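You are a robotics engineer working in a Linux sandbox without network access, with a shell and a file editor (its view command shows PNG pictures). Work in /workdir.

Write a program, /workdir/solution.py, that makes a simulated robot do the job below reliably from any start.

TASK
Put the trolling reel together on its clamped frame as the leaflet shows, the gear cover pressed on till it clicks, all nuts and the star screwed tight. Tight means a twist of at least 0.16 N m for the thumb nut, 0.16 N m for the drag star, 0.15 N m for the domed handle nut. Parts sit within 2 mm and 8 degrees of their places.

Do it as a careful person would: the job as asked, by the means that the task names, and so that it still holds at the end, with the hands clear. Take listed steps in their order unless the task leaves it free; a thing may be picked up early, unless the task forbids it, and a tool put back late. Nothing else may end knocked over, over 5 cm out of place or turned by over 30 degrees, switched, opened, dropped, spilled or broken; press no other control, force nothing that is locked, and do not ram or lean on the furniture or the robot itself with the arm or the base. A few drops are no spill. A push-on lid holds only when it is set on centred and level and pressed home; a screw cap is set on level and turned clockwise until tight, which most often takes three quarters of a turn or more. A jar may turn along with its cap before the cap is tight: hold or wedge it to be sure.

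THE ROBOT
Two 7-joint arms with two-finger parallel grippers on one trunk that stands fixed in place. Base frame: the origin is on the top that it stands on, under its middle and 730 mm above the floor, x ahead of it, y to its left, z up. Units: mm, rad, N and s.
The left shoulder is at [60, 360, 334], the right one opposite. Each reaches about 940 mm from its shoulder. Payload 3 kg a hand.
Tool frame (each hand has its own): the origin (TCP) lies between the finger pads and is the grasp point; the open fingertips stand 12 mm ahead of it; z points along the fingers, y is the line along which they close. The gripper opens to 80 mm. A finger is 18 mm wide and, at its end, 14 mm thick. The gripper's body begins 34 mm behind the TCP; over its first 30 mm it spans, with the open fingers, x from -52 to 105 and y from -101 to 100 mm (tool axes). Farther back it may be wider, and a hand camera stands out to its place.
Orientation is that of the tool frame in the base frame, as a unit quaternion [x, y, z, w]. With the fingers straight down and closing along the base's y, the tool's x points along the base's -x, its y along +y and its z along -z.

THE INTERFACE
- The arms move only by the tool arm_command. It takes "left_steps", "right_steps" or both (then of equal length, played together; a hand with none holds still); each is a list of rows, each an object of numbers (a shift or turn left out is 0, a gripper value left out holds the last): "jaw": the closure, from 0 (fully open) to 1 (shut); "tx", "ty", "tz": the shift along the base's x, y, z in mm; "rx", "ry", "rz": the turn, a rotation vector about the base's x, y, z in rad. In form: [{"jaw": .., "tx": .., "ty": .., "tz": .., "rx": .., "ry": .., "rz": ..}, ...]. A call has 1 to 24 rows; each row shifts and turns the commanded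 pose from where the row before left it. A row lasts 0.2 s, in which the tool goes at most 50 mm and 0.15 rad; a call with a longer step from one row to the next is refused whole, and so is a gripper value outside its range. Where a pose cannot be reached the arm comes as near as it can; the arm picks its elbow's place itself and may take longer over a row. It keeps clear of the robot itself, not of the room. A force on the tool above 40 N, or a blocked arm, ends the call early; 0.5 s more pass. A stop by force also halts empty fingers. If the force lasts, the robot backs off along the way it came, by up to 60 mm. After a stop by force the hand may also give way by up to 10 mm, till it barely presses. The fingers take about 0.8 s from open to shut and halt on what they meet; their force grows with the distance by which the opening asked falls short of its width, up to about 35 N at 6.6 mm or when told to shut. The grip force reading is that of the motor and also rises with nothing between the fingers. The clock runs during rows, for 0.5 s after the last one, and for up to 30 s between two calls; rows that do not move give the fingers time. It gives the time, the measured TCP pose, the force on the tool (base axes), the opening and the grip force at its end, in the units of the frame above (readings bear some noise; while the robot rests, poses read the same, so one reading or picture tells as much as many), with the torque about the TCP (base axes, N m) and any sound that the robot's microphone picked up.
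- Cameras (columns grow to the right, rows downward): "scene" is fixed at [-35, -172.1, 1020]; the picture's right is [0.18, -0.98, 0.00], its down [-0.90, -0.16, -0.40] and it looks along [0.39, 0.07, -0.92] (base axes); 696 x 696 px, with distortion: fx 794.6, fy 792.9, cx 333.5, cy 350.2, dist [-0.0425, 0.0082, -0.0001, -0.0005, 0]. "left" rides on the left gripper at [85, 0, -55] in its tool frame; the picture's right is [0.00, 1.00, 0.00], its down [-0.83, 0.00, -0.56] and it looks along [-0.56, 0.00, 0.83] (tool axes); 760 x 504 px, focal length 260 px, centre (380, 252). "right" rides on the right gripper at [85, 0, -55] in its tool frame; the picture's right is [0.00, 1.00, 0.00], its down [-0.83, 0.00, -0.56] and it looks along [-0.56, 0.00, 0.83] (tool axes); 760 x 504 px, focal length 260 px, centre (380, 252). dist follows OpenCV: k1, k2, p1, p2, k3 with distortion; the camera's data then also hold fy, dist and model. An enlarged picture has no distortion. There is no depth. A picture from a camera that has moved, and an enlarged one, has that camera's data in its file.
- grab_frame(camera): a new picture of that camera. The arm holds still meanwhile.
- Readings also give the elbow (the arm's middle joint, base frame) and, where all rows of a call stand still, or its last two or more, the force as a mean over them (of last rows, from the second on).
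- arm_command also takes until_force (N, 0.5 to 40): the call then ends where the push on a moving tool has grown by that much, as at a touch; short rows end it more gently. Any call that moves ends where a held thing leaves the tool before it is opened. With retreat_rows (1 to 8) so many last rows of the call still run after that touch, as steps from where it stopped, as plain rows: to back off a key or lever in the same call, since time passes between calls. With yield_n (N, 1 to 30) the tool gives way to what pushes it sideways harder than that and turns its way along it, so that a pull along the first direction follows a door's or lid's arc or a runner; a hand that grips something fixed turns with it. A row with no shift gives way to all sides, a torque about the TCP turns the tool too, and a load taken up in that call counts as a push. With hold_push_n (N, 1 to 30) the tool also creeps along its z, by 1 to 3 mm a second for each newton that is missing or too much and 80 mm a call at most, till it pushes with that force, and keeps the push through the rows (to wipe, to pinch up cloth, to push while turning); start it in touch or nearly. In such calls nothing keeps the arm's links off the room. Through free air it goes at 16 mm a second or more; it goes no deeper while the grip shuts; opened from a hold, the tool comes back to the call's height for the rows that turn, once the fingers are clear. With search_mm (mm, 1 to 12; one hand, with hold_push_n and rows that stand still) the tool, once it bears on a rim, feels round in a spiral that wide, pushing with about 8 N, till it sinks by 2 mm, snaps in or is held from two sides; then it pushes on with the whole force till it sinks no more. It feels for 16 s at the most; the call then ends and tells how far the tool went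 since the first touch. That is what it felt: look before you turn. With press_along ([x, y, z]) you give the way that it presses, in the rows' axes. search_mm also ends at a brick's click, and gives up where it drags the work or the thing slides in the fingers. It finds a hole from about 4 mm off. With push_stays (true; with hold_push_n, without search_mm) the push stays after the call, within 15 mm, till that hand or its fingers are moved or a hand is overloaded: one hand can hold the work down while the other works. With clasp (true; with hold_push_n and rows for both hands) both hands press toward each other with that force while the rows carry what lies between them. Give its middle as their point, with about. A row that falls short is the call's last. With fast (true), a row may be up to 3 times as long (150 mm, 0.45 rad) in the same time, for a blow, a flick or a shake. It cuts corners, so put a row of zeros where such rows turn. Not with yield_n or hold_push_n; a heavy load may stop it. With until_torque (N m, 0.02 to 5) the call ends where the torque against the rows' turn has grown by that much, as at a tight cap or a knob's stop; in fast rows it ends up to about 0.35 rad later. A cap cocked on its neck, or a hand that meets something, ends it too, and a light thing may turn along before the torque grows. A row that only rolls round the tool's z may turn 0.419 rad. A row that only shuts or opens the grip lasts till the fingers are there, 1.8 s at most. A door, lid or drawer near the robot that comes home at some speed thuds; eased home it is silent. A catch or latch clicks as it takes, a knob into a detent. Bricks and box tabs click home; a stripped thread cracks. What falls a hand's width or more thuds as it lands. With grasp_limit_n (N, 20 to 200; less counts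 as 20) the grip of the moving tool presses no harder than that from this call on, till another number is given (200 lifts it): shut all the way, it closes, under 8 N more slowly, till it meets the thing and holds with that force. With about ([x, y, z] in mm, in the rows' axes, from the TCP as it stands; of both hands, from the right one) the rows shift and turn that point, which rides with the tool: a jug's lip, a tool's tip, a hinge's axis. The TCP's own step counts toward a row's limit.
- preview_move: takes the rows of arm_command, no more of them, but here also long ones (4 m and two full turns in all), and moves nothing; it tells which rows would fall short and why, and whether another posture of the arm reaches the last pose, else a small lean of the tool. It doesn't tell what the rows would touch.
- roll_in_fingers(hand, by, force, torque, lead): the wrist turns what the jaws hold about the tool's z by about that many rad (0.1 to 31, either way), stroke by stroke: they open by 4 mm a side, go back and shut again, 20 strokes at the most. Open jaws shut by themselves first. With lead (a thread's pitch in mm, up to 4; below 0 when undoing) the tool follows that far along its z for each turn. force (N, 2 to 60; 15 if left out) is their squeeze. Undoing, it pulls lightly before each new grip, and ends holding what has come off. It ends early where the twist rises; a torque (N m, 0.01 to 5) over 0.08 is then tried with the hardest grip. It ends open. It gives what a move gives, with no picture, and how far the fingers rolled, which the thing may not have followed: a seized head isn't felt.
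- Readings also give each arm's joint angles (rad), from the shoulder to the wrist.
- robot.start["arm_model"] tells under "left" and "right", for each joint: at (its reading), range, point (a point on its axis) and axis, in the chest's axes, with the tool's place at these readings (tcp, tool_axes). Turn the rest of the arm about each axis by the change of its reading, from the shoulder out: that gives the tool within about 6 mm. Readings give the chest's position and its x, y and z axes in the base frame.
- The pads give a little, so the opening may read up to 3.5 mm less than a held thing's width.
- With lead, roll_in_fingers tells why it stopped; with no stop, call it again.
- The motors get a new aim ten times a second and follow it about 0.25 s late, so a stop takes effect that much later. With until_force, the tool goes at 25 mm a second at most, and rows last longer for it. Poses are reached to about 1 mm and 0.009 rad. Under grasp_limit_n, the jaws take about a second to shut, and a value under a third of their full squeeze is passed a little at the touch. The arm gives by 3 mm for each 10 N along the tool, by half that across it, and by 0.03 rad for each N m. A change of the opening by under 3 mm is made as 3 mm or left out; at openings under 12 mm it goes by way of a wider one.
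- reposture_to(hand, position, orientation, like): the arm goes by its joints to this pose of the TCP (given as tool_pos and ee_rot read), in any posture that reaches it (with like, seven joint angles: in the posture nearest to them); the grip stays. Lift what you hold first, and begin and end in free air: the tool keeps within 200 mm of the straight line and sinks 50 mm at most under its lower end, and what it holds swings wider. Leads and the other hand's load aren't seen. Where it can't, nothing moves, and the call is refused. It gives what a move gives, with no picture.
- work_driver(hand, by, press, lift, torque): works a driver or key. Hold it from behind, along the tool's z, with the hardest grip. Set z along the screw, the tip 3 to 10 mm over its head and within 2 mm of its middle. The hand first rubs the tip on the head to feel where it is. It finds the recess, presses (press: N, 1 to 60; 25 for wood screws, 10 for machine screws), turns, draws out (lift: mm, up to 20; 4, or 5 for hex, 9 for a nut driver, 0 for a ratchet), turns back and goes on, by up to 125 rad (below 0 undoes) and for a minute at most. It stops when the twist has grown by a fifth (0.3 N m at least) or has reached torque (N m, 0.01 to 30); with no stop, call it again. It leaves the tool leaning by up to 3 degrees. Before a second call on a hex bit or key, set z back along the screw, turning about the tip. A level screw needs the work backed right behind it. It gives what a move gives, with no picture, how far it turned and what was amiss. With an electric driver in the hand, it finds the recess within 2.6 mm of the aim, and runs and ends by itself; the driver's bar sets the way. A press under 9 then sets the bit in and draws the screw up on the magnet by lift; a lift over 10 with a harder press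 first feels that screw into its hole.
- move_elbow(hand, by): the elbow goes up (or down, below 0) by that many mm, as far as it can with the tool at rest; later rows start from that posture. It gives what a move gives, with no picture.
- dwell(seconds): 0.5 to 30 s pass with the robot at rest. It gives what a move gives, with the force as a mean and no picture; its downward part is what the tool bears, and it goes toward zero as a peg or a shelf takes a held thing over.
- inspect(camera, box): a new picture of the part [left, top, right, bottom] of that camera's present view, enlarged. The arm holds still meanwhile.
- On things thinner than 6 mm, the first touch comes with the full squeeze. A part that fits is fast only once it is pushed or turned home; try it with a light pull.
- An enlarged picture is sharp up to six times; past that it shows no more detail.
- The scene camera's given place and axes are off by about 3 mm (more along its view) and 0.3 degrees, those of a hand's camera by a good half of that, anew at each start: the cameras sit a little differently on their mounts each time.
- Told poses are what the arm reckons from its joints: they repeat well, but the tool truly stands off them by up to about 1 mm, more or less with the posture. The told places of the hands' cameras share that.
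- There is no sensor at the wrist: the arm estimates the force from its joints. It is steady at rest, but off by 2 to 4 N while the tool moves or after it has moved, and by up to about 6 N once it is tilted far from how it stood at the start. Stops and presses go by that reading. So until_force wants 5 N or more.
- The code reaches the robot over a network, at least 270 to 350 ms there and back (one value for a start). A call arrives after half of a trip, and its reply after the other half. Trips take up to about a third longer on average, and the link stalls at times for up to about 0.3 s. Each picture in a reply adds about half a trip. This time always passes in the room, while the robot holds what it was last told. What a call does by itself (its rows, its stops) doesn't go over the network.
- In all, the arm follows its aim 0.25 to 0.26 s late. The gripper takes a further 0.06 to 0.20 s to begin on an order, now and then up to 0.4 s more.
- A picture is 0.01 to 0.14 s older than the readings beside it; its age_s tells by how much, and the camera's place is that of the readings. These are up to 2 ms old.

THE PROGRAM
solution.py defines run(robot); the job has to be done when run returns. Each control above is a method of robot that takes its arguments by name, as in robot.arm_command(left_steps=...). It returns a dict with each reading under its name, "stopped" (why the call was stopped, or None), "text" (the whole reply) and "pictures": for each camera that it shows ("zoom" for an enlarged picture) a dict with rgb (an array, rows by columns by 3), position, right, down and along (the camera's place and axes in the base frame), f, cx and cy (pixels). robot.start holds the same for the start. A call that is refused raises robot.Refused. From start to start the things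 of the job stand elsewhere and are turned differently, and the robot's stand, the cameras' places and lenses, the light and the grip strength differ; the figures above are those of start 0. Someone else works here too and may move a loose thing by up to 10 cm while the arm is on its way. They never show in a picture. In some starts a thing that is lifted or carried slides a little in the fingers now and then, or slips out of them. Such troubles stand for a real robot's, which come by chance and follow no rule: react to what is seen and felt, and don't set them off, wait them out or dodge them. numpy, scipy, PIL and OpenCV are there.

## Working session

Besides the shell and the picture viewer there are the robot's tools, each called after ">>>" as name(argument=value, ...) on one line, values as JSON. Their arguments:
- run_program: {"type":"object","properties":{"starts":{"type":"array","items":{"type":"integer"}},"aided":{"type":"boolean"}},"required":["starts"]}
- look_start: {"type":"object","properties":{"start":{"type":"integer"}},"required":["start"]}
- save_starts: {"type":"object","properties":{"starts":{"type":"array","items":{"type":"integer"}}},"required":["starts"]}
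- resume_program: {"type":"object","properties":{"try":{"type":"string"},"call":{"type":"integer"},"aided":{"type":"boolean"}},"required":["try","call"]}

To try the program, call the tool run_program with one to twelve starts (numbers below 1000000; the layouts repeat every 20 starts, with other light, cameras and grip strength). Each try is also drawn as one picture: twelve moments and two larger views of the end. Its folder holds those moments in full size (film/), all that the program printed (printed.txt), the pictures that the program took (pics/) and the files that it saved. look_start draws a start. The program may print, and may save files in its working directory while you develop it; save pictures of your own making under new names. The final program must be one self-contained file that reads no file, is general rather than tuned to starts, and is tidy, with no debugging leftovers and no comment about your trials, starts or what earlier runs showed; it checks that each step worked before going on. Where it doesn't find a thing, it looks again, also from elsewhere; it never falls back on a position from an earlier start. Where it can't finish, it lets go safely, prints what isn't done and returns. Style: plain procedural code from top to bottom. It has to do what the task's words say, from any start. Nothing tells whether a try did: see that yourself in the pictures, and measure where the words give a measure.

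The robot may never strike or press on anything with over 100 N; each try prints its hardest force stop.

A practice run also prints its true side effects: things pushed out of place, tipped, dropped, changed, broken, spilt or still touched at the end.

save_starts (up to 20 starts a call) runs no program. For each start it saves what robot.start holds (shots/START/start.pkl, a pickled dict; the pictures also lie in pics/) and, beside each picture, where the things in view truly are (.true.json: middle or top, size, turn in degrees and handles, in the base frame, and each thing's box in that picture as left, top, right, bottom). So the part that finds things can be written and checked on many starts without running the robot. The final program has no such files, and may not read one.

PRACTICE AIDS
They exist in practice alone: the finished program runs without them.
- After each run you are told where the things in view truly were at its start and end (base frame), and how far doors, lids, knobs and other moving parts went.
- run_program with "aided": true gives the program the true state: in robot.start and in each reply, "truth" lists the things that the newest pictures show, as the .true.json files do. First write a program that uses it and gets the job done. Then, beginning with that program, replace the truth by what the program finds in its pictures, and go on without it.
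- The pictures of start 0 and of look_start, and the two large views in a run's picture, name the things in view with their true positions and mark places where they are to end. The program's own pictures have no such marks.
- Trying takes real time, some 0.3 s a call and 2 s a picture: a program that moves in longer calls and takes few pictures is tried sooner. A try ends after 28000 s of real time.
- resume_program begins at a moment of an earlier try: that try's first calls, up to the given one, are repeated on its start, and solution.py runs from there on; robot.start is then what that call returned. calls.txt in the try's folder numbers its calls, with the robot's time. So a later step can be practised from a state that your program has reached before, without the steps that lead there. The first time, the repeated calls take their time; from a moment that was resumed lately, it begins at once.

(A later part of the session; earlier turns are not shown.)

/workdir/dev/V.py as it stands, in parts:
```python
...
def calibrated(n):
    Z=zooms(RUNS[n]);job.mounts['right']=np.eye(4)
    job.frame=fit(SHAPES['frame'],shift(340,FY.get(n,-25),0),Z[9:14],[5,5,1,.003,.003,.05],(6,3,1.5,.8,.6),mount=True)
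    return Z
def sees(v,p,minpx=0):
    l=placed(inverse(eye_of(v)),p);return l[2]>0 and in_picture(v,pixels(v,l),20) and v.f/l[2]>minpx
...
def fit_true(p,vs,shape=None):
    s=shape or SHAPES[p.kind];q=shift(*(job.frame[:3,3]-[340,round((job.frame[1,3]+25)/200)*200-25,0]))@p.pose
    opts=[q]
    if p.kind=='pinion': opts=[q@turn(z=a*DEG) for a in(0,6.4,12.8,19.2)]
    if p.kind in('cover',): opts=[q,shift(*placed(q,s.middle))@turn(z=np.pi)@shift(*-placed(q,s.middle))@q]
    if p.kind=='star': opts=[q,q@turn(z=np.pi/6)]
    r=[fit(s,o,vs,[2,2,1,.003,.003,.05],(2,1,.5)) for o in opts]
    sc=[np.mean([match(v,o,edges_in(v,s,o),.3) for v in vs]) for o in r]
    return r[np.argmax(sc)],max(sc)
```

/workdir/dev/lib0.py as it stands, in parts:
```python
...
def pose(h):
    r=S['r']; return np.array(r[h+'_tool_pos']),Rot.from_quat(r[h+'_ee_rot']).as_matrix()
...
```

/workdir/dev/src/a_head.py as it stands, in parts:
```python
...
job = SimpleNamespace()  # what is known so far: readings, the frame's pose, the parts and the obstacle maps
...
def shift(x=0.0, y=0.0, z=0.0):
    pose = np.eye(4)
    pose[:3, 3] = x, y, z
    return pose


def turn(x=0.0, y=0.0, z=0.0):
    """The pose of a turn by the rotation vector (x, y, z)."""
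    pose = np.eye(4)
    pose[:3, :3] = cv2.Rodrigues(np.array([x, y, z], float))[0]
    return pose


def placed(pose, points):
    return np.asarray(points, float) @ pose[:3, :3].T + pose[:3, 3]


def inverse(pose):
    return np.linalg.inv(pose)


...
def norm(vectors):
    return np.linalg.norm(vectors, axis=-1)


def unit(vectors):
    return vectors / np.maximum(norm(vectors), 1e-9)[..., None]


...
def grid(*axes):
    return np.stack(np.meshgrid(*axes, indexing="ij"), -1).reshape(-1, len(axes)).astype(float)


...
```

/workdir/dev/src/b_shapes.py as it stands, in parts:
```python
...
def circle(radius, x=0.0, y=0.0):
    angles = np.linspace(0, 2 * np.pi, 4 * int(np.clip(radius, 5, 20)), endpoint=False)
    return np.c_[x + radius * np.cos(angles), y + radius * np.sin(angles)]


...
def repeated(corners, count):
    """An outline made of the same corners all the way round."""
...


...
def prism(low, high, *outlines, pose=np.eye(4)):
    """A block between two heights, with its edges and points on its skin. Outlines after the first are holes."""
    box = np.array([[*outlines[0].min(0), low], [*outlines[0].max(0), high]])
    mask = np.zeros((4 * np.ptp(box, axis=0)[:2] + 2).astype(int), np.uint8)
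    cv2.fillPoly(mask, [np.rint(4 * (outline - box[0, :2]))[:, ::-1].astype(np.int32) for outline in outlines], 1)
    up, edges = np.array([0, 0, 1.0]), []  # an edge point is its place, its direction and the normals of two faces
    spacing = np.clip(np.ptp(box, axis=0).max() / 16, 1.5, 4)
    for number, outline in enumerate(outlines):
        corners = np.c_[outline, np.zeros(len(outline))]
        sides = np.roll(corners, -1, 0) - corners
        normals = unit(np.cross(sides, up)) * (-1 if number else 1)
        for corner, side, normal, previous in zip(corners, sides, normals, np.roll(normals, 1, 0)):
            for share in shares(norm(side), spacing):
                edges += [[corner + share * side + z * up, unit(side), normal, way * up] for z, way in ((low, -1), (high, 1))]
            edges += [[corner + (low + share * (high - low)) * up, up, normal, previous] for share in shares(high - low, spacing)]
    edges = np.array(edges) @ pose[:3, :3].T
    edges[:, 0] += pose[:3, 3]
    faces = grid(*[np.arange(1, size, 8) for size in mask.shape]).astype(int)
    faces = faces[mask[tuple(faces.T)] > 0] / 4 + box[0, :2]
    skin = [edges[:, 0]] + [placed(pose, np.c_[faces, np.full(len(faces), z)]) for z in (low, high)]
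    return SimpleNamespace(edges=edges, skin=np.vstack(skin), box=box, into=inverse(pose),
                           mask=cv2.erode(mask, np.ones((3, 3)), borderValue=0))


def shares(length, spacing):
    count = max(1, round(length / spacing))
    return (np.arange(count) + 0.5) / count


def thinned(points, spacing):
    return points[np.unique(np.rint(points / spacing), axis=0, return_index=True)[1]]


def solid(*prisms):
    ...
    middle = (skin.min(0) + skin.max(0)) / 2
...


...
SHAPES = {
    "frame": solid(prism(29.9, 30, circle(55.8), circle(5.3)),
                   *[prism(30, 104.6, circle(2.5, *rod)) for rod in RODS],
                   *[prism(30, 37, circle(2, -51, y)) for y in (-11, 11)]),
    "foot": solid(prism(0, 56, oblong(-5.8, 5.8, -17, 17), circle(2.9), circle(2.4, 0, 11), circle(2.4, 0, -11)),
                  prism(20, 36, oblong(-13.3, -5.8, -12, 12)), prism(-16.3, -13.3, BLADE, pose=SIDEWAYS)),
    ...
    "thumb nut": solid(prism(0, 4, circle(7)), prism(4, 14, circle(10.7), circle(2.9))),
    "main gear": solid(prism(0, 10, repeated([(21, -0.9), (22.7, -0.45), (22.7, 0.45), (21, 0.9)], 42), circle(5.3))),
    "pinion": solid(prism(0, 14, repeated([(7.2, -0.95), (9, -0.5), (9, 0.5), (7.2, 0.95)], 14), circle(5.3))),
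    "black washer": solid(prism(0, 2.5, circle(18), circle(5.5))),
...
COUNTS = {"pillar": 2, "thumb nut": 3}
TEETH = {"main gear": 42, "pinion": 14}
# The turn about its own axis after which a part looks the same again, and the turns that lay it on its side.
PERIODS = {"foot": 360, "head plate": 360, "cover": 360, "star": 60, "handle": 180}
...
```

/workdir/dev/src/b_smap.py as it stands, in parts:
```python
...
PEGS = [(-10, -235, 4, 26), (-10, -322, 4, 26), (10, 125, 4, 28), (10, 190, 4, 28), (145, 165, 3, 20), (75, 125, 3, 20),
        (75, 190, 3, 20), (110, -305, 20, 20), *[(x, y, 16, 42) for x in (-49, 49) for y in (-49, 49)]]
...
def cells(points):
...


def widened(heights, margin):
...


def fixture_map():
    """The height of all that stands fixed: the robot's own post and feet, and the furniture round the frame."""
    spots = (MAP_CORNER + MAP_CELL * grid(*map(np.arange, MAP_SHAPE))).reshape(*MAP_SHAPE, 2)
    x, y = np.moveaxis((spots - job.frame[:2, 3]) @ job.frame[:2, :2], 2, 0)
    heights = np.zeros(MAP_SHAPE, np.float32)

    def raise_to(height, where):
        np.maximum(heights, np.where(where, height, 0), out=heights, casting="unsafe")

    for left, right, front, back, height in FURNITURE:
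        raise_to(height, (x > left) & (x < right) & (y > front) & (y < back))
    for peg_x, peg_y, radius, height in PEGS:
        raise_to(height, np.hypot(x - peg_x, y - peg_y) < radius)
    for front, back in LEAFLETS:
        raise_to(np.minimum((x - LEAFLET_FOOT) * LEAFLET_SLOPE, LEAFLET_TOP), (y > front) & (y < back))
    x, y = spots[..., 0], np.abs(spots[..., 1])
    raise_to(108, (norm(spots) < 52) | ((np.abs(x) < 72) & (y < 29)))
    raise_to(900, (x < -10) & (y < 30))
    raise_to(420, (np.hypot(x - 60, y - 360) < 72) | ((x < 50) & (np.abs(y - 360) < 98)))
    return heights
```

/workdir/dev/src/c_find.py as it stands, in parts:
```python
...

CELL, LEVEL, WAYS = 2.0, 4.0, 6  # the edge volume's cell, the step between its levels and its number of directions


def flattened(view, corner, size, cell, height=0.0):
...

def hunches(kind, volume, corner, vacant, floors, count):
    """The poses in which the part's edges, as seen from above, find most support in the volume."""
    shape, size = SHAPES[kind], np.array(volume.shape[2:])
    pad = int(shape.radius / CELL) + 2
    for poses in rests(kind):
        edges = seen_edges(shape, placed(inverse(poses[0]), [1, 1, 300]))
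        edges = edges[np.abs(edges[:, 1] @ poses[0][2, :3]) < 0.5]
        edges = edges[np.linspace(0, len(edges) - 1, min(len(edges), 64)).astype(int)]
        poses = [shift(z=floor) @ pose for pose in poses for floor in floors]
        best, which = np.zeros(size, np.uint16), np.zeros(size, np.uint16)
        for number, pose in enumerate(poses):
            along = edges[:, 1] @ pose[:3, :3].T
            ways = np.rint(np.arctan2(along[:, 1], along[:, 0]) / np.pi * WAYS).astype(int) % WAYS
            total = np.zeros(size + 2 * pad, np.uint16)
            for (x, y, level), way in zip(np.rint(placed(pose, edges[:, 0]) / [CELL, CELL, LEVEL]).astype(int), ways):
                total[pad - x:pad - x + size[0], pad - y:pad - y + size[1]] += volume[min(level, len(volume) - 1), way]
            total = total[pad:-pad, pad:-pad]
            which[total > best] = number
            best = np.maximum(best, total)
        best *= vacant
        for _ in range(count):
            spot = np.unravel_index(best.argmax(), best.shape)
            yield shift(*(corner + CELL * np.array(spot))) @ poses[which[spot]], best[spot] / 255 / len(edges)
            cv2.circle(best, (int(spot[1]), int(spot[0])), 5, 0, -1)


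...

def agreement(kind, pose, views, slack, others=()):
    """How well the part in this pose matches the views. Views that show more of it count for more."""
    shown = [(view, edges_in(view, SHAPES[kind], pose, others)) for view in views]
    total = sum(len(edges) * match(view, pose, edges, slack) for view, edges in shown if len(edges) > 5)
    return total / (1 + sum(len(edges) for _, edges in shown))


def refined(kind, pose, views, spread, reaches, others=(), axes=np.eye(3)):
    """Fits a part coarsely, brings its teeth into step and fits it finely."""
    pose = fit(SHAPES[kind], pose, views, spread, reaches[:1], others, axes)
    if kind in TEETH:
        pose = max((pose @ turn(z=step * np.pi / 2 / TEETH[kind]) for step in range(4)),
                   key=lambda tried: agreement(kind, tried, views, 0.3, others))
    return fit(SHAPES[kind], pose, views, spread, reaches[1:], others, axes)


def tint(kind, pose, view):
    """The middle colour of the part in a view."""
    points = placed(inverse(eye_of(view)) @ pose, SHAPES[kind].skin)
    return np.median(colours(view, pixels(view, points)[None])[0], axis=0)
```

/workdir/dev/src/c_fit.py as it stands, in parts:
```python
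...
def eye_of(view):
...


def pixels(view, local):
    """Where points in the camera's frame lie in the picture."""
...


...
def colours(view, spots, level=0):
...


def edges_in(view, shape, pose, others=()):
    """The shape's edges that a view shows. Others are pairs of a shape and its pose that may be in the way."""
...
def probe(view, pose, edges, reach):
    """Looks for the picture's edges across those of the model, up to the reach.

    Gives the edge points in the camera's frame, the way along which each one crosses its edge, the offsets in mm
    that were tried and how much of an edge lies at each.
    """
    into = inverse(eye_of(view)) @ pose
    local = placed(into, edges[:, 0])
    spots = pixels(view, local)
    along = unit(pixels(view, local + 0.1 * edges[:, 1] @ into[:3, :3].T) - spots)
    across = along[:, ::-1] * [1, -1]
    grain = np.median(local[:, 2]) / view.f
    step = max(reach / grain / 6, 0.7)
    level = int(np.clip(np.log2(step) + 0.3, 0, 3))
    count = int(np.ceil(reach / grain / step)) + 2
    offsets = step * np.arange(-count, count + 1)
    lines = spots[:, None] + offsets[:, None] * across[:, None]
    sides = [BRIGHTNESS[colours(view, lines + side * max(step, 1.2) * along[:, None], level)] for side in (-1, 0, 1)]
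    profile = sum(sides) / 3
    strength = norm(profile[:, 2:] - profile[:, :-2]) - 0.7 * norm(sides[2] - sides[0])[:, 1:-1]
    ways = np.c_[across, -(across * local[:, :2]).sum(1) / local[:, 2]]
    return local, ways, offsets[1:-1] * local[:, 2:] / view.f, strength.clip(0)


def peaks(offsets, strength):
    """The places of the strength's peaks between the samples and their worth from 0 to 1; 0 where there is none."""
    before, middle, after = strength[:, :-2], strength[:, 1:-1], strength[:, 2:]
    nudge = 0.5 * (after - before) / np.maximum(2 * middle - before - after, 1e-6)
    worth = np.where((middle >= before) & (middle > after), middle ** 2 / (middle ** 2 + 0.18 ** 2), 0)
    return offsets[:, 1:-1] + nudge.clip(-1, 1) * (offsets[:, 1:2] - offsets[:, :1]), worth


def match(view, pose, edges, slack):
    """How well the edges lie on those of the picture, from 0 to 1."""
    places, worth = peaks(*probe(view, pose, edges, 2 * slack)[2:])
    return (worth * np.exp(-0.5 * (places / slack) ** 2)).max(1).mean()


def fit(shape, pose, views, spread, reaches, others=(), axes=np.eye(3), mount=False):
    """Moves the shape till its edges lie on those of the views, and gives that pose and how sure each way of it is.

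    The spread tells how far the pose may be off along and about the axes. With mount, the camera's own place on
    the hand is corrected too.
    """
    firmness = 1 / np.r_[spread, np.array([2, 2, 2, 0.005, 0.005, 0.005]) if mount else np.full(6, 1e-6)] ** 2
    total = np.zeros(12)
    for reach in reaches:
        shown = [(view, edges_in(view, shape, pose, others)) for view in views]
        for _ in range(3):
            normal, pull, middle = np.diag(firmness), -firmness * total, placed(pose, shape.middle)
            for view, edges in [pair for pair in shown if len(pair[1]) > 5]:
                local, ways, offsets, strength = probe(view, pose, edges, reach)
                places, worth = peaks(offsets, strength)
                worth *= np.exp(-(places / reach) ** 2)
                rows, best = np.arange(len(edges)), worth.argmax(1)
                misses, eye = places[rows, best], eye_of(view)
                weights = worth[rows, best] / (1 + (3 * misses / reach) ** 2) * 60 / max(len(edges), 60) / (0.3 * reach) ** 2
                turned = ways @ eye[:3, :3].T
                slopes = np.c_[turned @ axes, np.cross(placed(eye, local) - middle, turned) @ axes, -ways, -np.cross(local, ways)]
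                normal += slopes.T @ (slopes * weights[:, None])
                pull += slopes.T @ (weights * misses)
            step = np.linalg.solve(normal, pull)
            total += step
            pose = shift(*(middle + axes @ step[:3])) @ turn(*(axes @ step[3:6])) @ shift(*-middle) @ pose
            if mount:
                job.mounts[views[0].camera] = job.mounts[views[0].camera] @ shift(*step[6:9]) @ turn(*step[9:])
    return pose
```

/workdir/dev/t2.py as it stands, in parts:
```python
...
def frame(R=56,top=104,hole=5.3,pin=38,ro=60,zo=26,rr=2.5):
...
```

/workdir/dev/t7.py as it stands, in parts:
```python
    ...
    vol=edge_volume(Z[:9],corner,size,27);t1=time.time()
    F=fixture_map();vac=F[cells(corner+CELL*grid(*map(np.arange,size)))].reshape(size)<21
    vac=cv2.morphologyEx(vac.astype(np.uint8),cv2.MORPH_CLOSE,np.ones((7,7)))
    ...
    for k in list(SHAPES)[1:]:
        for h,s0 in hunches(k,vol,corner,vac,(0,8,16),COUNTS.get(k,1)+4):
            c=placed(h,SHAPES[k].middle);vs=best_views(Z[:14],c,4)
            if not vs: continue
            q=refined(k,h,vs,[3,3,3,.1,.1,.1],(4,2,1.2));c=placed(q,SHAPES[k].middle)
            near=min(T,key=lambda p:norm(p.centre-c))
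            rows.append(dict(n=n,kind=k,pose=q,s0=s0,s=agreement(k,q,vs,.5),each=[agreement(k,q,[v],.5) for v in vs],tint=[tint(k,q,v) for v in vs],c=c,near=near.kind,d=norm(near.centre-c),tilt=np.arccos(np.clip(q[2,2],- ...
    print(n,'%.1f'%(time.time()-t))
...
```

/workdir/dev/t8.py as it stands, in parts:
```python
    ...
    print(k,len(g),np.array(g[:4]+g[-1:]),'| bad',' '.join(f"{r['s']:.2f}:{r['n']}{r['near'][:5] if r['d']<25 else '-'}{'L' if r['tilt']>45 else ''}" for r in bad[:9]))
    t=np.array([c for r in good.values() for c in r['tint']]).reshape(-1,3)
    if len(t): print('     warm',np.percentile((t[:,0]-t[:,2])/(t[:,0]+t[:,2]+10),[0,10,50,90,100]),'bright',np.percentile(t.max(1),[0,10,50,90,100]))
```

View /workdir/v/a.png

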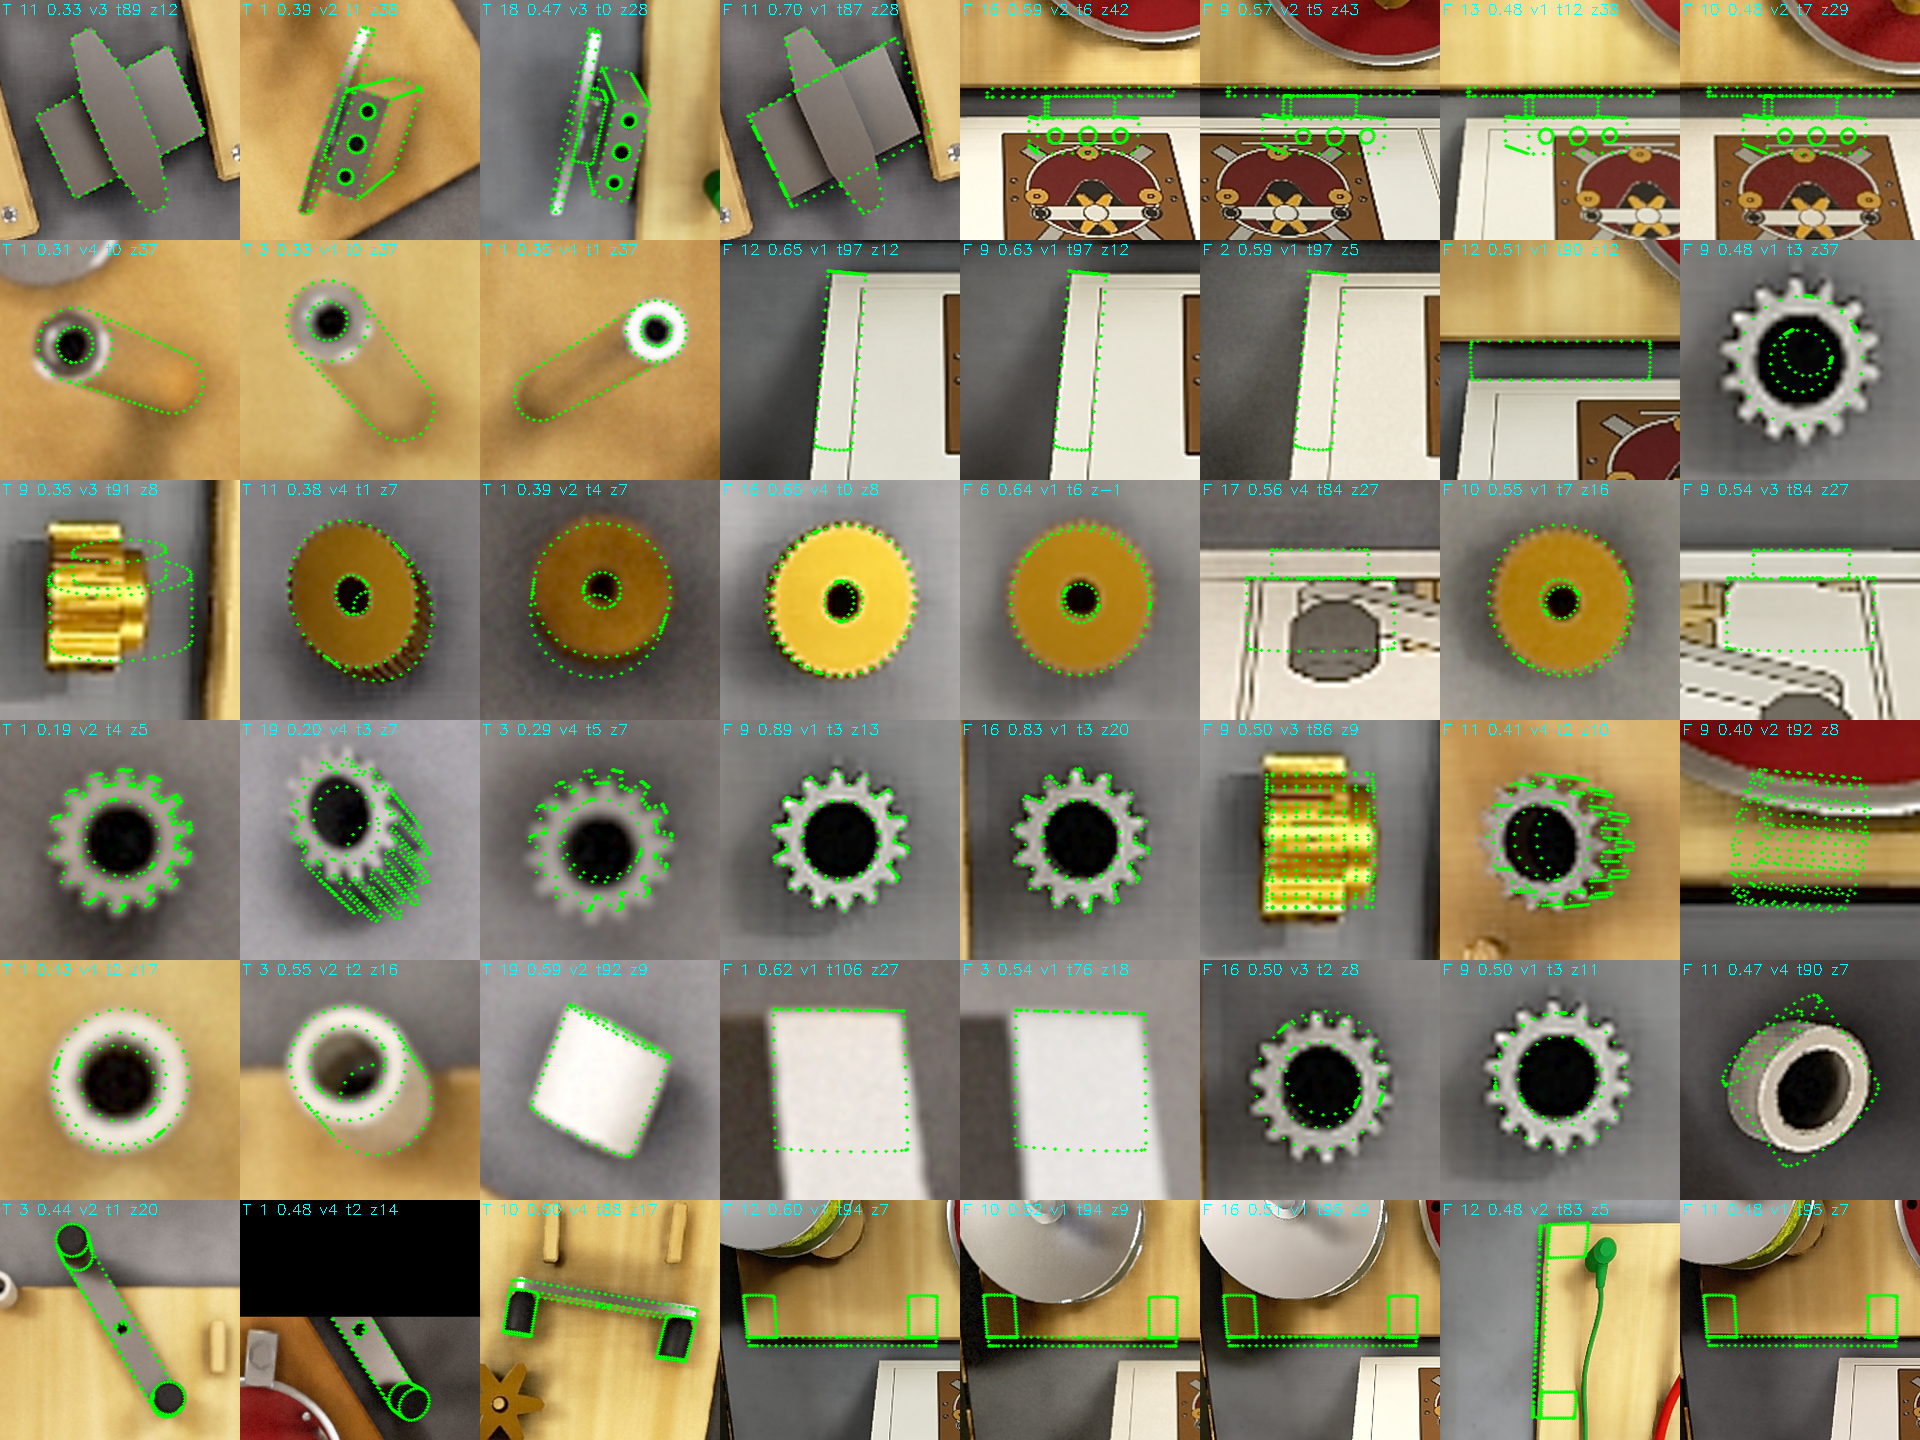

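```bash
cd /workdir/dev; python3 - <<'E'
s=open('src/b_shapes.py').read()
s=s.replace('''    up, edges = np.array([0, 0, 1.0]), []  # an edge point is its place, its direction and the normals of two faces''','''    up, edges = np.array([0, 0, 1.0]), []  # a piece of edge is its middle, its run and the normals of its two faces''')
s=s.replace('''            for share in shares(norm(side), spacing):
                edges += [[corner + share * side + z * up, unit(side), normal, way * up] for z, way in ((low, -1), (high, 1))]
            edges += [[corner + (low + share * (high - low)) * up, up, normal, previous] for share in shares(high - low, spacing)]
''','''            for start, run, other in ((low, side, -up), (high, side, up), (low, (high - low) * up, previous)):
                count = max(1, round(norm(run) / spacing))
                edges += [[corner + start * up + (piece + 0.5) * run / count, run / count, normal, other] for piece in range(count)]
''')
a=s.index('def shares(');b=s.index('def thinned(');s=s[:a]+s[b:]
s+='''# How each part looks: from and to which warmth (red against blue), and from and to which brightness.
BRASS, BLACK, PALE = (0.5, 1, 0, 256), (-1, 0.35, 0, 70), (-1, 0.35, 75, 256)
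TINTS = {"thumb nut": BRASS, "main gear": BRASS, "star": BRASS, "head plate": BRASS, "cover": BLACK, "black washer": BLACK,
         "steel washer": PALE, "sleeve": PALE, "domed nut": (-1, 0.4, 0, 256), "pinion": (-1, 0.35, 0, 256),
         "handle": (-1, 0.45, 0, 110), "foot": (-1, 0.5, 0, 190), "pillar": (-1, 0.6, 0, 256), "spool": (-1, 1, 0, 256)}
'''
open('src/b_shapes.py','w').write(s)

s=open('src/c_fit.py').read()
s=s.replace('''    along = unit(pixels(view, local + 0.1 * edges[:, 1] @ into[:3, :3].T) - spots)
''','''    runs = pixels(view, local + edges[:, 1] @ into[:3, :3].T) - spots
    along = unit(runs)
''')
s=s.replace('''    Gives the edge points in the camera's frame, the way along which each one crosses its edge, the offsets in mm
    that were tried and how much of an edge lies at each.
''','''    Gives for each piece of edge its place and the way across it in the camera's frame, its length in the picture,
    and how far off in mm the picture's edges lie, with their worth from 0 to 1.
''')
a=s.index("    ways = np.c_[across");b=s.index("def fit(")
s=s[:a]+'''    before, middle, after = strength[:, :-2], strength[:, 1:-1], strength[:, 2:]
    between = (0.5 * (after - before) / np.maximum(2 * middle - before - after, 1e-6)).clip(-1, 1)
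    peak = (middle >= before) & (middle > after) & (middle > 0)
    return SimpleNamespace(local=local, ways=np.c_[across, -(across * local[:, :2]).sum(1) / local[:, 2]], lengths=norm(runs),
                           misses=(offsets[2:-2] + step * between) * local[:, 2:] / view.f,
                           worth=peak * middle ** 2 / (middle ** 2 + 0.12 ** 2))


'''+s[b:]
a=s.index("                local, ways, offsets, strength = probe");b=s.index("                normal += slopes.T")
s=s[:a]+'''                found, eye = probe(view, pose, edges, reach), eye_of(view)
                worth = found.worth ** 2 * np.exp(-(found.misses / reach) ** 2)
                misses = found.misses[np.arange(len(edges)), worth.argmax(1)]
                weights = worth.max(1) / (1 + (3 * misses / reach) ** 2) * found.lengths / found.lengths.sum() * 600 / reach ** 2
                turned = found.ways @ eye[:3, :3].T
                slopes = np.c_[turned @ axes, np.cross(placed(eye, found.local) - middle, turned) @ axes,
                               -found.ways, -np.cross(found.local, found.ways)]
'''+s[b:]
s=s.replace("views, and gives that pose and how sure each way of it is.","views, and gives that pose.")
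open('src/c_fit.py','w').write(s)

s=open('src/c_find.py').read()
a=s.index('def agreement(');b=s.index('def refined(')
s=s[:a]+'''def agreement(kind, pose, views, slack, others=()):
    """The share of the part's edges, in this pose, that lie on edges of the views."""
    matched, total = 0.0, 1.0
    for view in views:
        edges = edges_in(view, SHAPES[kind], pose, others)
        if len(edges) > 5:
            found = probe(view, pose, edges, 2 * slack)
            matched += found.lengths @ (found.worth * np.exp(-0.5 * (found.misses / slack) ** 2)).max(1)
            total += found.lengths.sum()
    return matched / total


'''+s[b:]
s=s.replace("edges = edges[np.abs(edges[:, 1] @ poses[0][2, :3]) < 0.5]","edges = edges[np.abs(unit(edges[:, 1]) @ poses[0][2, :3]) < 0.5]")
s=s.replace("def hunches(kind, volume, corner, vacant, floors, count):","def hunches(kind, volume, corner, count):")
s=s.replace('''    pad = int(shape.radius / CELL) + 2
''','''    pad = int(shape.radius / CELL) + 2
    under = cells(corner + CELL * grid(*map(np.arange, size)).reshape(*size, 2))
    lowest, highest = -widened(-job.ground, 4)[under], widened(job.fixed, 0.7 * shape.radius)[under]
    floors = {floor: (lowest < floor + 4) & (highest > floor - 4) for floor in FLOORS}
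''')
s=s.replace('''        poses = [shift(z=floor) @ pose for pose in poses for floor in floors]
''','''        poses = [(shift(z=floor) @ pose, fits) for pose in poses for floor, fits in floors.items()]
''')
s=s.replace("for number, pose in enumerate(poses):","for number, (pose, fits) in enumerate(poses):")
s=s.replace("total = total[pad:-pad, pad:-pad]","total = total[pad:-pad, pad:-pad] * fits").replace("        best *= vacant\n","").replace("@ poses[which[spot]],","@ poses[which[spot]][0],")
s=s.replace("its number of directions\n","its number of directions\nFLOORS = (0, 8, 16)  # heights that a loose part may rest at\n")
a=s.index('def tint(')
s=s[:a]+'''def likeness(kind, pose, views):
    """The share of the views in which the part has its colour. Glare counts as any colour."""
    alike = []
    for view in views:
        points = placed(inverse(eye_of(view)) @ pose, SHAPES[kind].skin[:30000])
        red, green, blue = np.median(colours(view, pixels(view, points)[None])[0], axis=0)
        coldest, warmest, darkest, brightest = TINTS[kind]
        warmth, brightness = (red - blue) / (red + blue + 10), max(red, green, blue)
        alike.append((coldest < warmth < warmest or brightness > 235) and darkest <= brightness < brightest)
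    return np.mean(alike)


def footing(kind, pose):
    """From 0 to 1: how well the part in this pose rests on something without reaching into it."""
    points = placed(pose, SHAPES[kind].skin)
    sunk = (job.ground[cells(points)] - points[:, 2]).clip(0)
    afloat = (points[:, 2] - job.fixed[cells(points)]).min()
    return 1 / (1 + (np.percentile(sunk, 95) / 4) ** 2) * (0.7 + 0.3 / (1 + (max(afloat, 0) / 4) ** 4))
'''
open('src/c_find.py','w').write(s)

s=open('src/b_smap.py').read()
s=s.replace('''def fixture_map():
    """The height of all that stands fixed: the robot's own post and feet, and the furniture round the frame."""''','''def fixture_map(pegs):
    """The height of all that stands fixed: the robot's own post and feet, and the furniture round the frame."""''').replace("height in PEGS:","height in pegs:")
open('src/b_smap.py','w').write(s)
s=open('V.py').read()
s=s.replace("mount=True)\n","mount=True)\n    job.ground,job.fixed=fixture_map([]),fixture_map(PEGS)\n")
s=s.replace("sc=[np.mean([match(v,o,edges_in(v,s,o),.3) for v in vs]) for o in r]","sc=[agreement(p.kind,o,vs,.3) for o in r]")
open('V.py','w').write(s)
s=open('t7.py').read()
a=s.index("    F=fixture_map");b=s.index("    T=true");s=s[:a]+s[b:]
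s=s.replace("corner,vac,(0,8,16),","corner,").replace("[3,3,3,.1,.1,.1]","[3,3,1.5,.07,.07,.1]").replace("s=agreement(k,q,vs,.5),each=[agreement(k,q,[v],.5) for v in vs],tint=[tint(k,q,v) for v in vs]","a=(a:=agreement(k,q,vs,.5)),each=vs and [0]*len(vs),like=(l:=likeness(k,q,vs)),foot=(f:=footing(k,q)),s=a*(.5+.5*l)*f")
open('t7.py','w').write(s)
s=open('t8.py').read()
s=s[:s.index("    t=np.array")]
open('t8.py','w').write(s)
E
export OMP_NUM_THREADS=1; python3 t7.py a 9 2 11 19 3 5 10 2>&1 | tail -2 & python3 t7.py b 12 13 16 17 18 1 6 2>&1 | tail -2; wait; python3 t8.py;  python3 t9.py 'foot,pillar,thumb nut,pinion,sleeve,domed nut'
```

```text
1 15.0
6 16.0
5 17.1
10 15.0
foot 14 [0.44 0.45 0.48 0.5  0.75] | bad 0.58:1- 0.57:1- 0.55:9- 0.52:9- 0.52:6- 0.50:10- 0.50:17- 0.50:3- 0.50:17-
pillar 28 [0.38 0.39 0.43 0.44 0.75] | bad 0.56:12-L 0.52:17- 0.52:18-L 0.50:11- 0.49:10- 0.48:17-L 0.48:10-L 0.47:9pinio 0.46:16-
spool 14 [0.42 0.55 0.57 0.62 0.8 ] | bad 0.34:17- 0.29:11spool 0.28:12spool 0.25:17head  0.25:5spool 0.22:1head  0.22:10- 0.21:13- 0.20:9-
head plate 15 [0.27 0.55 0.57 0.58 0.71] | bad 0.33:9head  0.31:2head  0.31:16head  0.30:12head  0.30:11head  0.30:10head  0.29:17head  0.29:10head  0.29:17head 
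thumb nut 40 [0.33 0.34 0.38 0.44 0.78] | bad 0.69:16- 0.67:10- 0.42:10-L 0.42:2-L 0.40:9thumb 0.39:2starL 0.38:5-L 0.37:17thumbL 0.36:6starL
main gear 13 [0.27 0.29 0.31 0.38 0.51] | bad 0.46:6main  0.26:17- 0.21:16star 0.21:3star 0.21:13- 0.19:2star 0.19:6star 0.16:11star 0.15:1star
pinion 14 [0.21 0.21 0.31 0.32 0.89] | bad 0.36:6-L 0.36:11sleev 0.34:2-L 0.33:12- 0.33:16domed 0.33:5sleev 0.31:13- 0.31:3- 0.31:11-
black washer 14 [0.46 0.46 0.52 0.53 0.67] | bad 0.27:3- 0.26:3- 0.20:19- 0.20:17steel 0.19:11steel 0.19:16steel 0.19:17- 0.18:9steel 0.18:12-
steel washer 14 [0.44 0.45 0.46 0.46 0.77] | bad 0.29:17thumb 0.27:13black 0.25:3black 0.23:6- 0.23:17black 0.23:16black 0.23:1black 0.22:9black 0.22:11black
sleeve 14 [0.48 0.6  0.63 0.67 0.84] | bad 0.52:9pinio 0.49:5sleevL 0.49:11sleevL 0.46:3-L 0.46:6sleevL 0.43:17-L 0.39:11-L 0.38:12-L 0.37:13handlL
cover 14 [0.55 0.57 0.62 0.62 0.86] | bad 0.67:13cover 0.52:11cover 0.51:17cover 0.50:11cover 0.49:10cover 0.48:10cover 0.48:13cover 0.48:17cover 0.44:18cover
star 13 [0.48 0.52 0.52 0.54 0.72] | bad 0.39:1star 0.23:11main  0.19:10main  0.19:2star 0.18:6main  0.17:1star 0.10:3- 0.09:13- 0.08:3-
handle 14 [0.43 0.53 0.55 0.57 0.67] | bad 0.62:11-L 0.58:1- 0.55:12-L 0.54:2- 0.52:10-L 0.52:16-L 0.51:17-L 0.50:10-L 0.50:12-L
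domed nut 2 [0.51 0.74 0.74] | bad 0.77:12- 0.68:6- 0.67:17- 0.65:9- 0.64:2- 0.64:13- 0.63:11- 0.62:5- 0.61:3-
```

View /workdir/v/a.png

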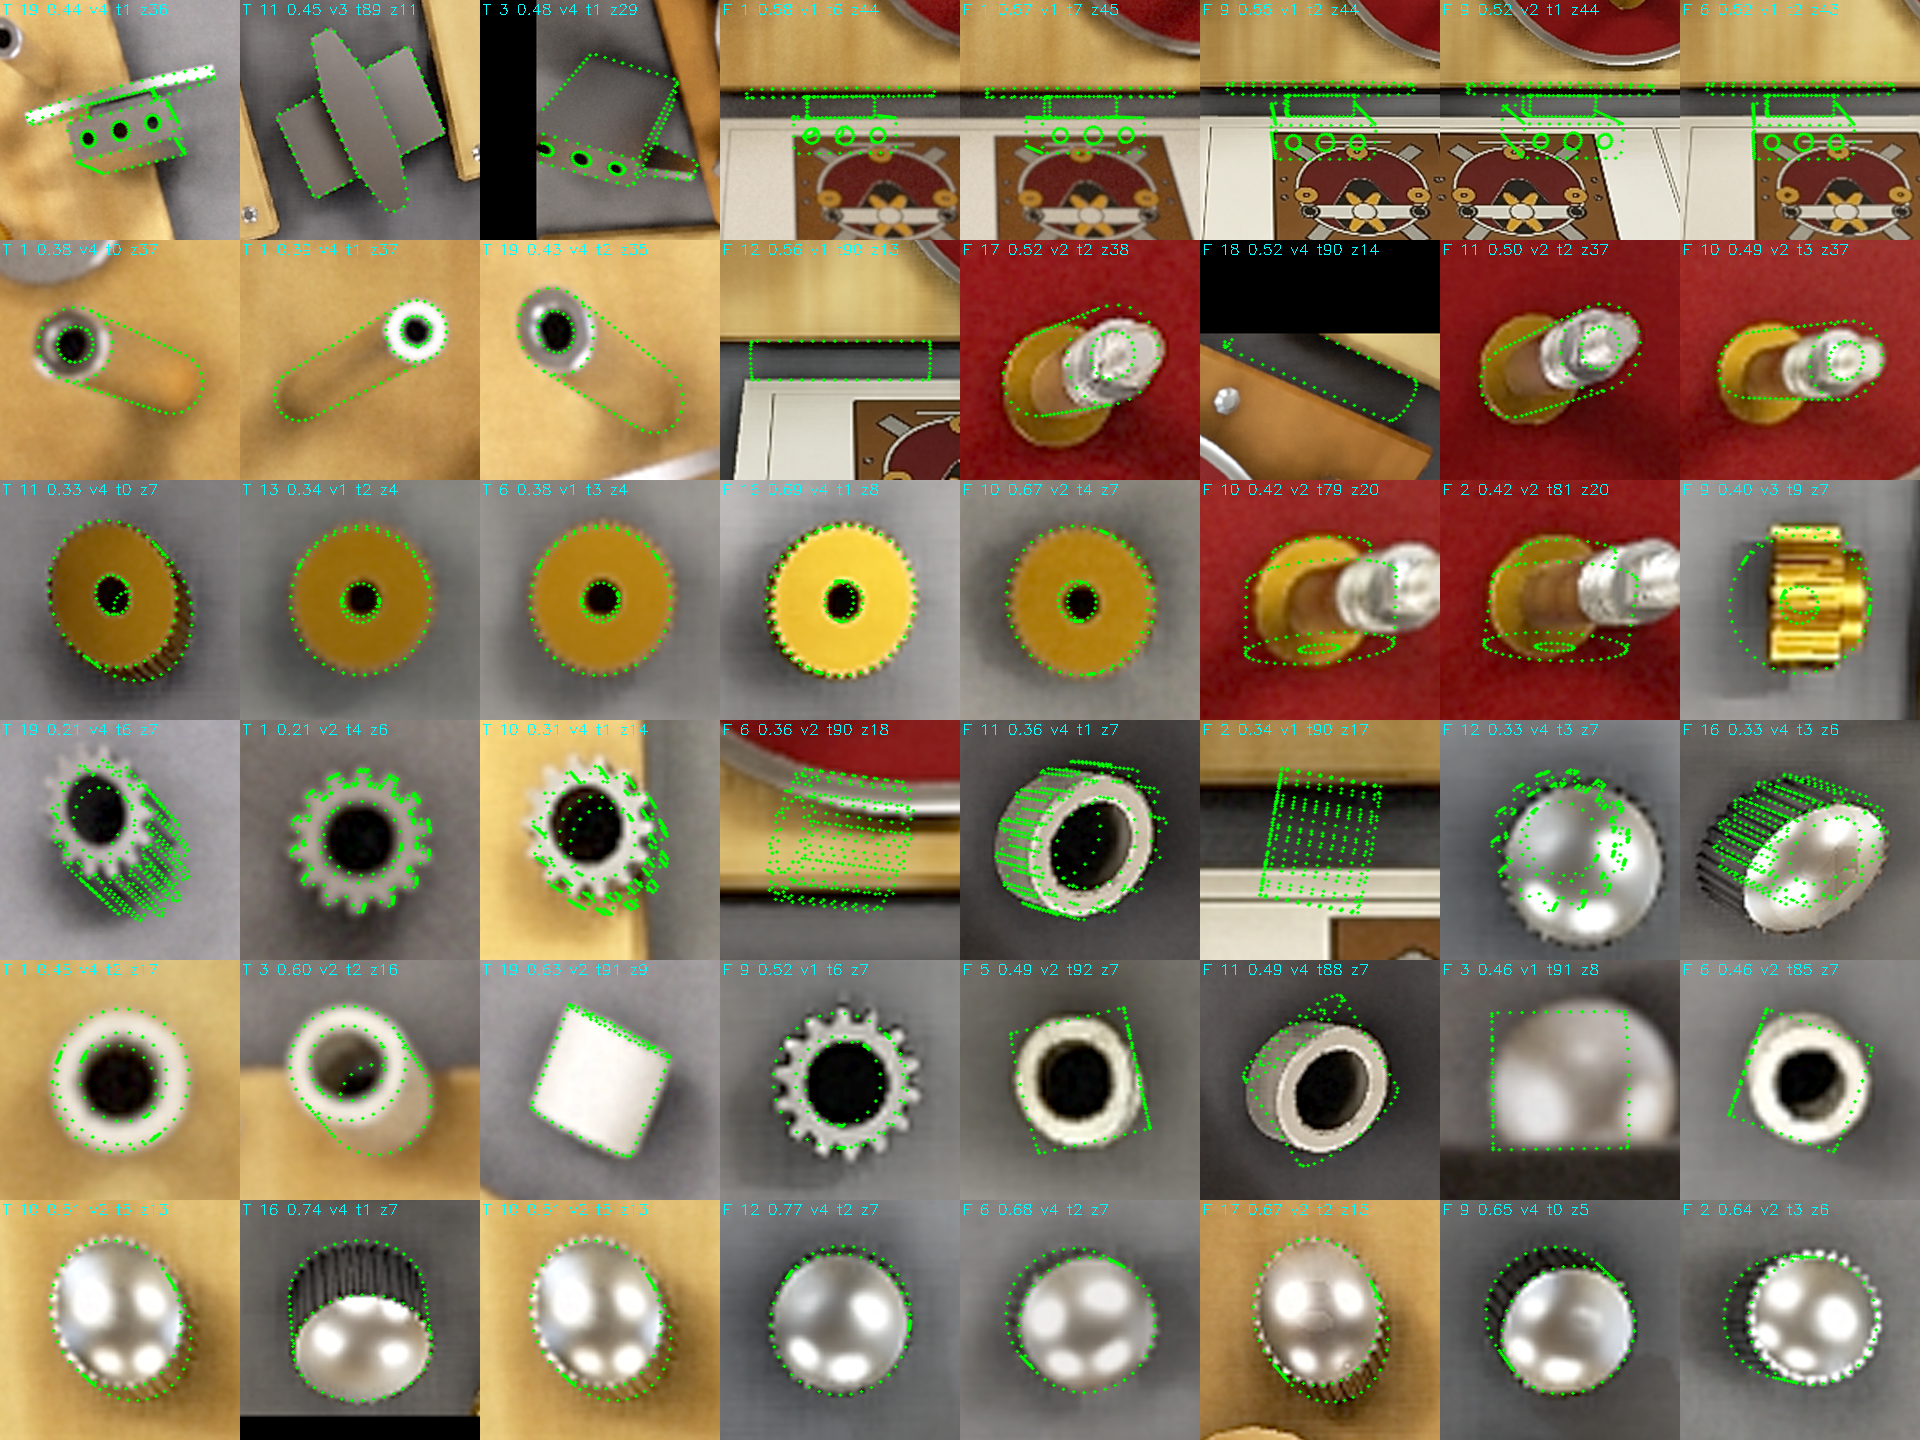

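```bash
cd /workdir/dev; python3 - <<'E'
s=open('src/b_shapes.py').read()
s=s.replace('''prism(0, 10, repeated([(21, -0.9), (22.7, -0.45), (22.7, 0.45), (21, 0.9)], 42), circle(5.3))''','''prism(0, 10, circle(22), circle(5.3))''')
s=s.replace('''prism(0, 14, repeated([(7.2, -0.95), (9, -0.5), (9, 0.5), (7.2, 0.95)], 14), circle(5.3))''','''prism(0, 14, circle(8.2), circle(5.3))''')
s=s.replace('''TEETH = {"main gear": 42, "pinion": 14}
''','''TEETH = {  # the toothed faces, which are too fine for a first fit
    "main gear": (42, solid(prism(9.9, 10, repeated([(21, -0.9), (22.7, -0.45), (22.7, 0.45), (21, 0.9)], 42), circle(5.3)))),
    "pinion": (14, solid(prism(13.9, 14, repeated([(7.2, -0.95), (9, -0.5), (9, 0.5), (7.2, 0.95)], 14), circle(5.3)))),
}
''')
open('src/b_shapes.py','w').write(s)
s=open('src/c_find.py').read()
a=s.index('def agreement(');b=s.index('def likeness(')
s=s[:a]+'''def agreement(shape, pose, views, slack, others=()):
    """From 0 to 1: how well the shape's edges lie on those of the views, in every direction alike."""
    matched, total = np.zeros(4), np.full(4, 1e-6)
    for view in views:
        edges = edges_in(view, shape, pose, others)
        if len(edges) > 5:
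            found = probe(view, pose, edges, 2 * slack)
            worth = (found.worth * np.exp(-0.5 * (found.misses / slack) ** 2)).max(1)
            runs = edges[:, 1] @ pose[:3, :3].T @ eye_of(view)[:3, :3]
            lengthwise = (pose[:3, 1] @ eye_of(view)[:3, :3])[:2] @ [1, 1j]
            ways = np.rint(np.angle(runs[:, :2] @ [1, 1j] * np.conj(lengthwise)) * 4 / np.pi).astype(int) % 4
            matched += np.bincount(ways, found.lengths * worth, 4)
            total += np.bincount(ways, found.lengths, 4)
    return np.exp(np.average(np.log(matched / total + 0.02), weights=np.sqrt(total)))


def refined(kind, pose, views, spread, reaches, others=(), axes=np.eye(3)):
    """Fits a part, first coarsely and then with its teeth. Gives its pose and how well that matches."""
    shape = SHAPES[kind]
    if kind in TEETH and pose[2, 2] > 0.8:
        pose = fit(shape, pose, views, spread, reaches[:-1], others, axes)
        (count, shape), reaches = TEETH[kind], (1.0, 0.7)
        pose = max((pose @ turn(z=step * np.pi / 2 / count) for step in range(4)),
                   key=lambda tried: agreement(shape, tried, views, 0.4, others))
    pose = fit(shape, pose, views, spread, reaches, others, axes)
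    return pose, agreement(shape, pose, views, 0.5, others)


'''+s[b:]
open('src/c_find.py','w').write(s)
s=open('t7.py').read()
s=s.replace("q=refined(","q,a=refined(").replace("a=(a:=agreement(k,q,vs,.5))","a=a")
open('t7.py','w').write(s)
E
export OMP_NUM_THREADS=1; python3 t7.py a 9 2 11 19 3 5 10 2>&1 | tail -2 & python3 t7.py b 12 13 16 17 18 1 6 2>&1 | tail -2; wait; python3 t8.py;  python3 t9.py 'foot,pillar,pinion,cover,handle'
```

```text
5 15.0
10 12.6
1 14.1
6 13.9
foot 14 [0.43 0.48 0.49 0.49 0.76] | bad 0.49:16- 0.46:17- 0.46:9- 0.45:17- 0.44:10- 0.43:2- 0.42:9- 0.41:6- 0.40:18foot
pillar 28 [0.41 0.43 0.45 0.47 0.78] | bad 0.55:17- 0.52:10- 0.52:11- 0.47:9pinio 0.47:16- 0.46:12- 0.46:2- 0.42:19- 0.39:5foot
spool 14 [0.43 0.57 0.59 0.64 0.83] | bad 0.35:17- 0.30:11spool 0.30:12spool 0.26:17head  0.25:5spool 0.24:10- 0.24:1head  0.22:9- 0.22:13-
head plate 15 [0.28 0.57 0.59 0.59 0.73] | bad 0.35:9head  0.33:2head  0.33:16head  0.32:12head  0.32:11head  0.31:10head  0.30:17head  0.30:5head  0.30:10head 
thumb nut 40 [0.34 0.4  0.44 0.46 0.79] | bad 0.72:16- 0.69:10- 0.42:9thumb 0.41:2-L 0.39:17thumbL 0.37:10thumbL 0.36:10-L 0.36:16-L 0.35:12starL
main gear 12 [0.32 0.32 0.32 0.37 0.53] | bad 0.47:10main  0.38:6main  0.30:11star 0.25:5star 0.25:6star 0.25:1star 0.24:9star 0.23:12star 0.22:13star
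pinion 14 [0.15 0.27 0.36 0.37 0.89] | bad 0.60:19sleevL 0.52:10-L 0.50:12pinioL 0.47:5sleevL 0.47:3-L 0.47:6pinioL 0.46:19-L 0.44:9pinioL 0.44:16pinioL
black washer 14 [0.47 0.47 0.53 0.54 0.69] | bad 0.30:3- 0.28:3- 0.22:19- 0.20:17steel 0.20:12- 0.19:9steel 0.19:16steel 0.19:17- 0.19:11steel
steel washer 14 [0.46 0.46 0.48 0.55 0.79] | bad 0.28:17thumb 0.28:13black 0.26:3black 0.25:6- 0.24:17black 0.24:1black 0.23:13- 0.23:2- 0.23:9black
sleeve 14 [0.5  0.62 0.65 0.69 0.87] | bad 0.53:9pinio 0.49:3-L 0.48:5sleevL 0.45:17-L 0.43:6sleevL 0.41:12-L 0.41:11-L 0.40:11sleevL 0.39:9pinioL
cover 14 [0.57 0.58 0.63 0.64 0.88] | bad 0.70:13cover 0.53:17cover 0.52:11cover 0.52:11cover 0.50:10cover 0.49:17cover 0.48:10cover 0.46:13cover 0.44:19cover
star 13 [0.5  0.53 0.54 0.56 0.74] | bad 0.41:1star 0.24:11main  0.22:2star 0.21:10main  0.20:6main  0.19:1star 0.11:3- 0.10:13- 0.09:3-
handle 14 [0.44 0.54 0.54 0.57 0.66] | bad 0.59:11-L 0.48:16-L 0.48:12-L 0.46:12-L 0.45:17-L 0.44:3-L 0.43:10-L 0.43:10-L 0.43:2-L
domed nut 2 [0.56 0.77 0.77] | bad 0.79:12- 0.69:6- 0.69:17- 0.68:9- 0.66:2- 0.66:13- 0.66:3- 0.65:5- 0.65:11-
```

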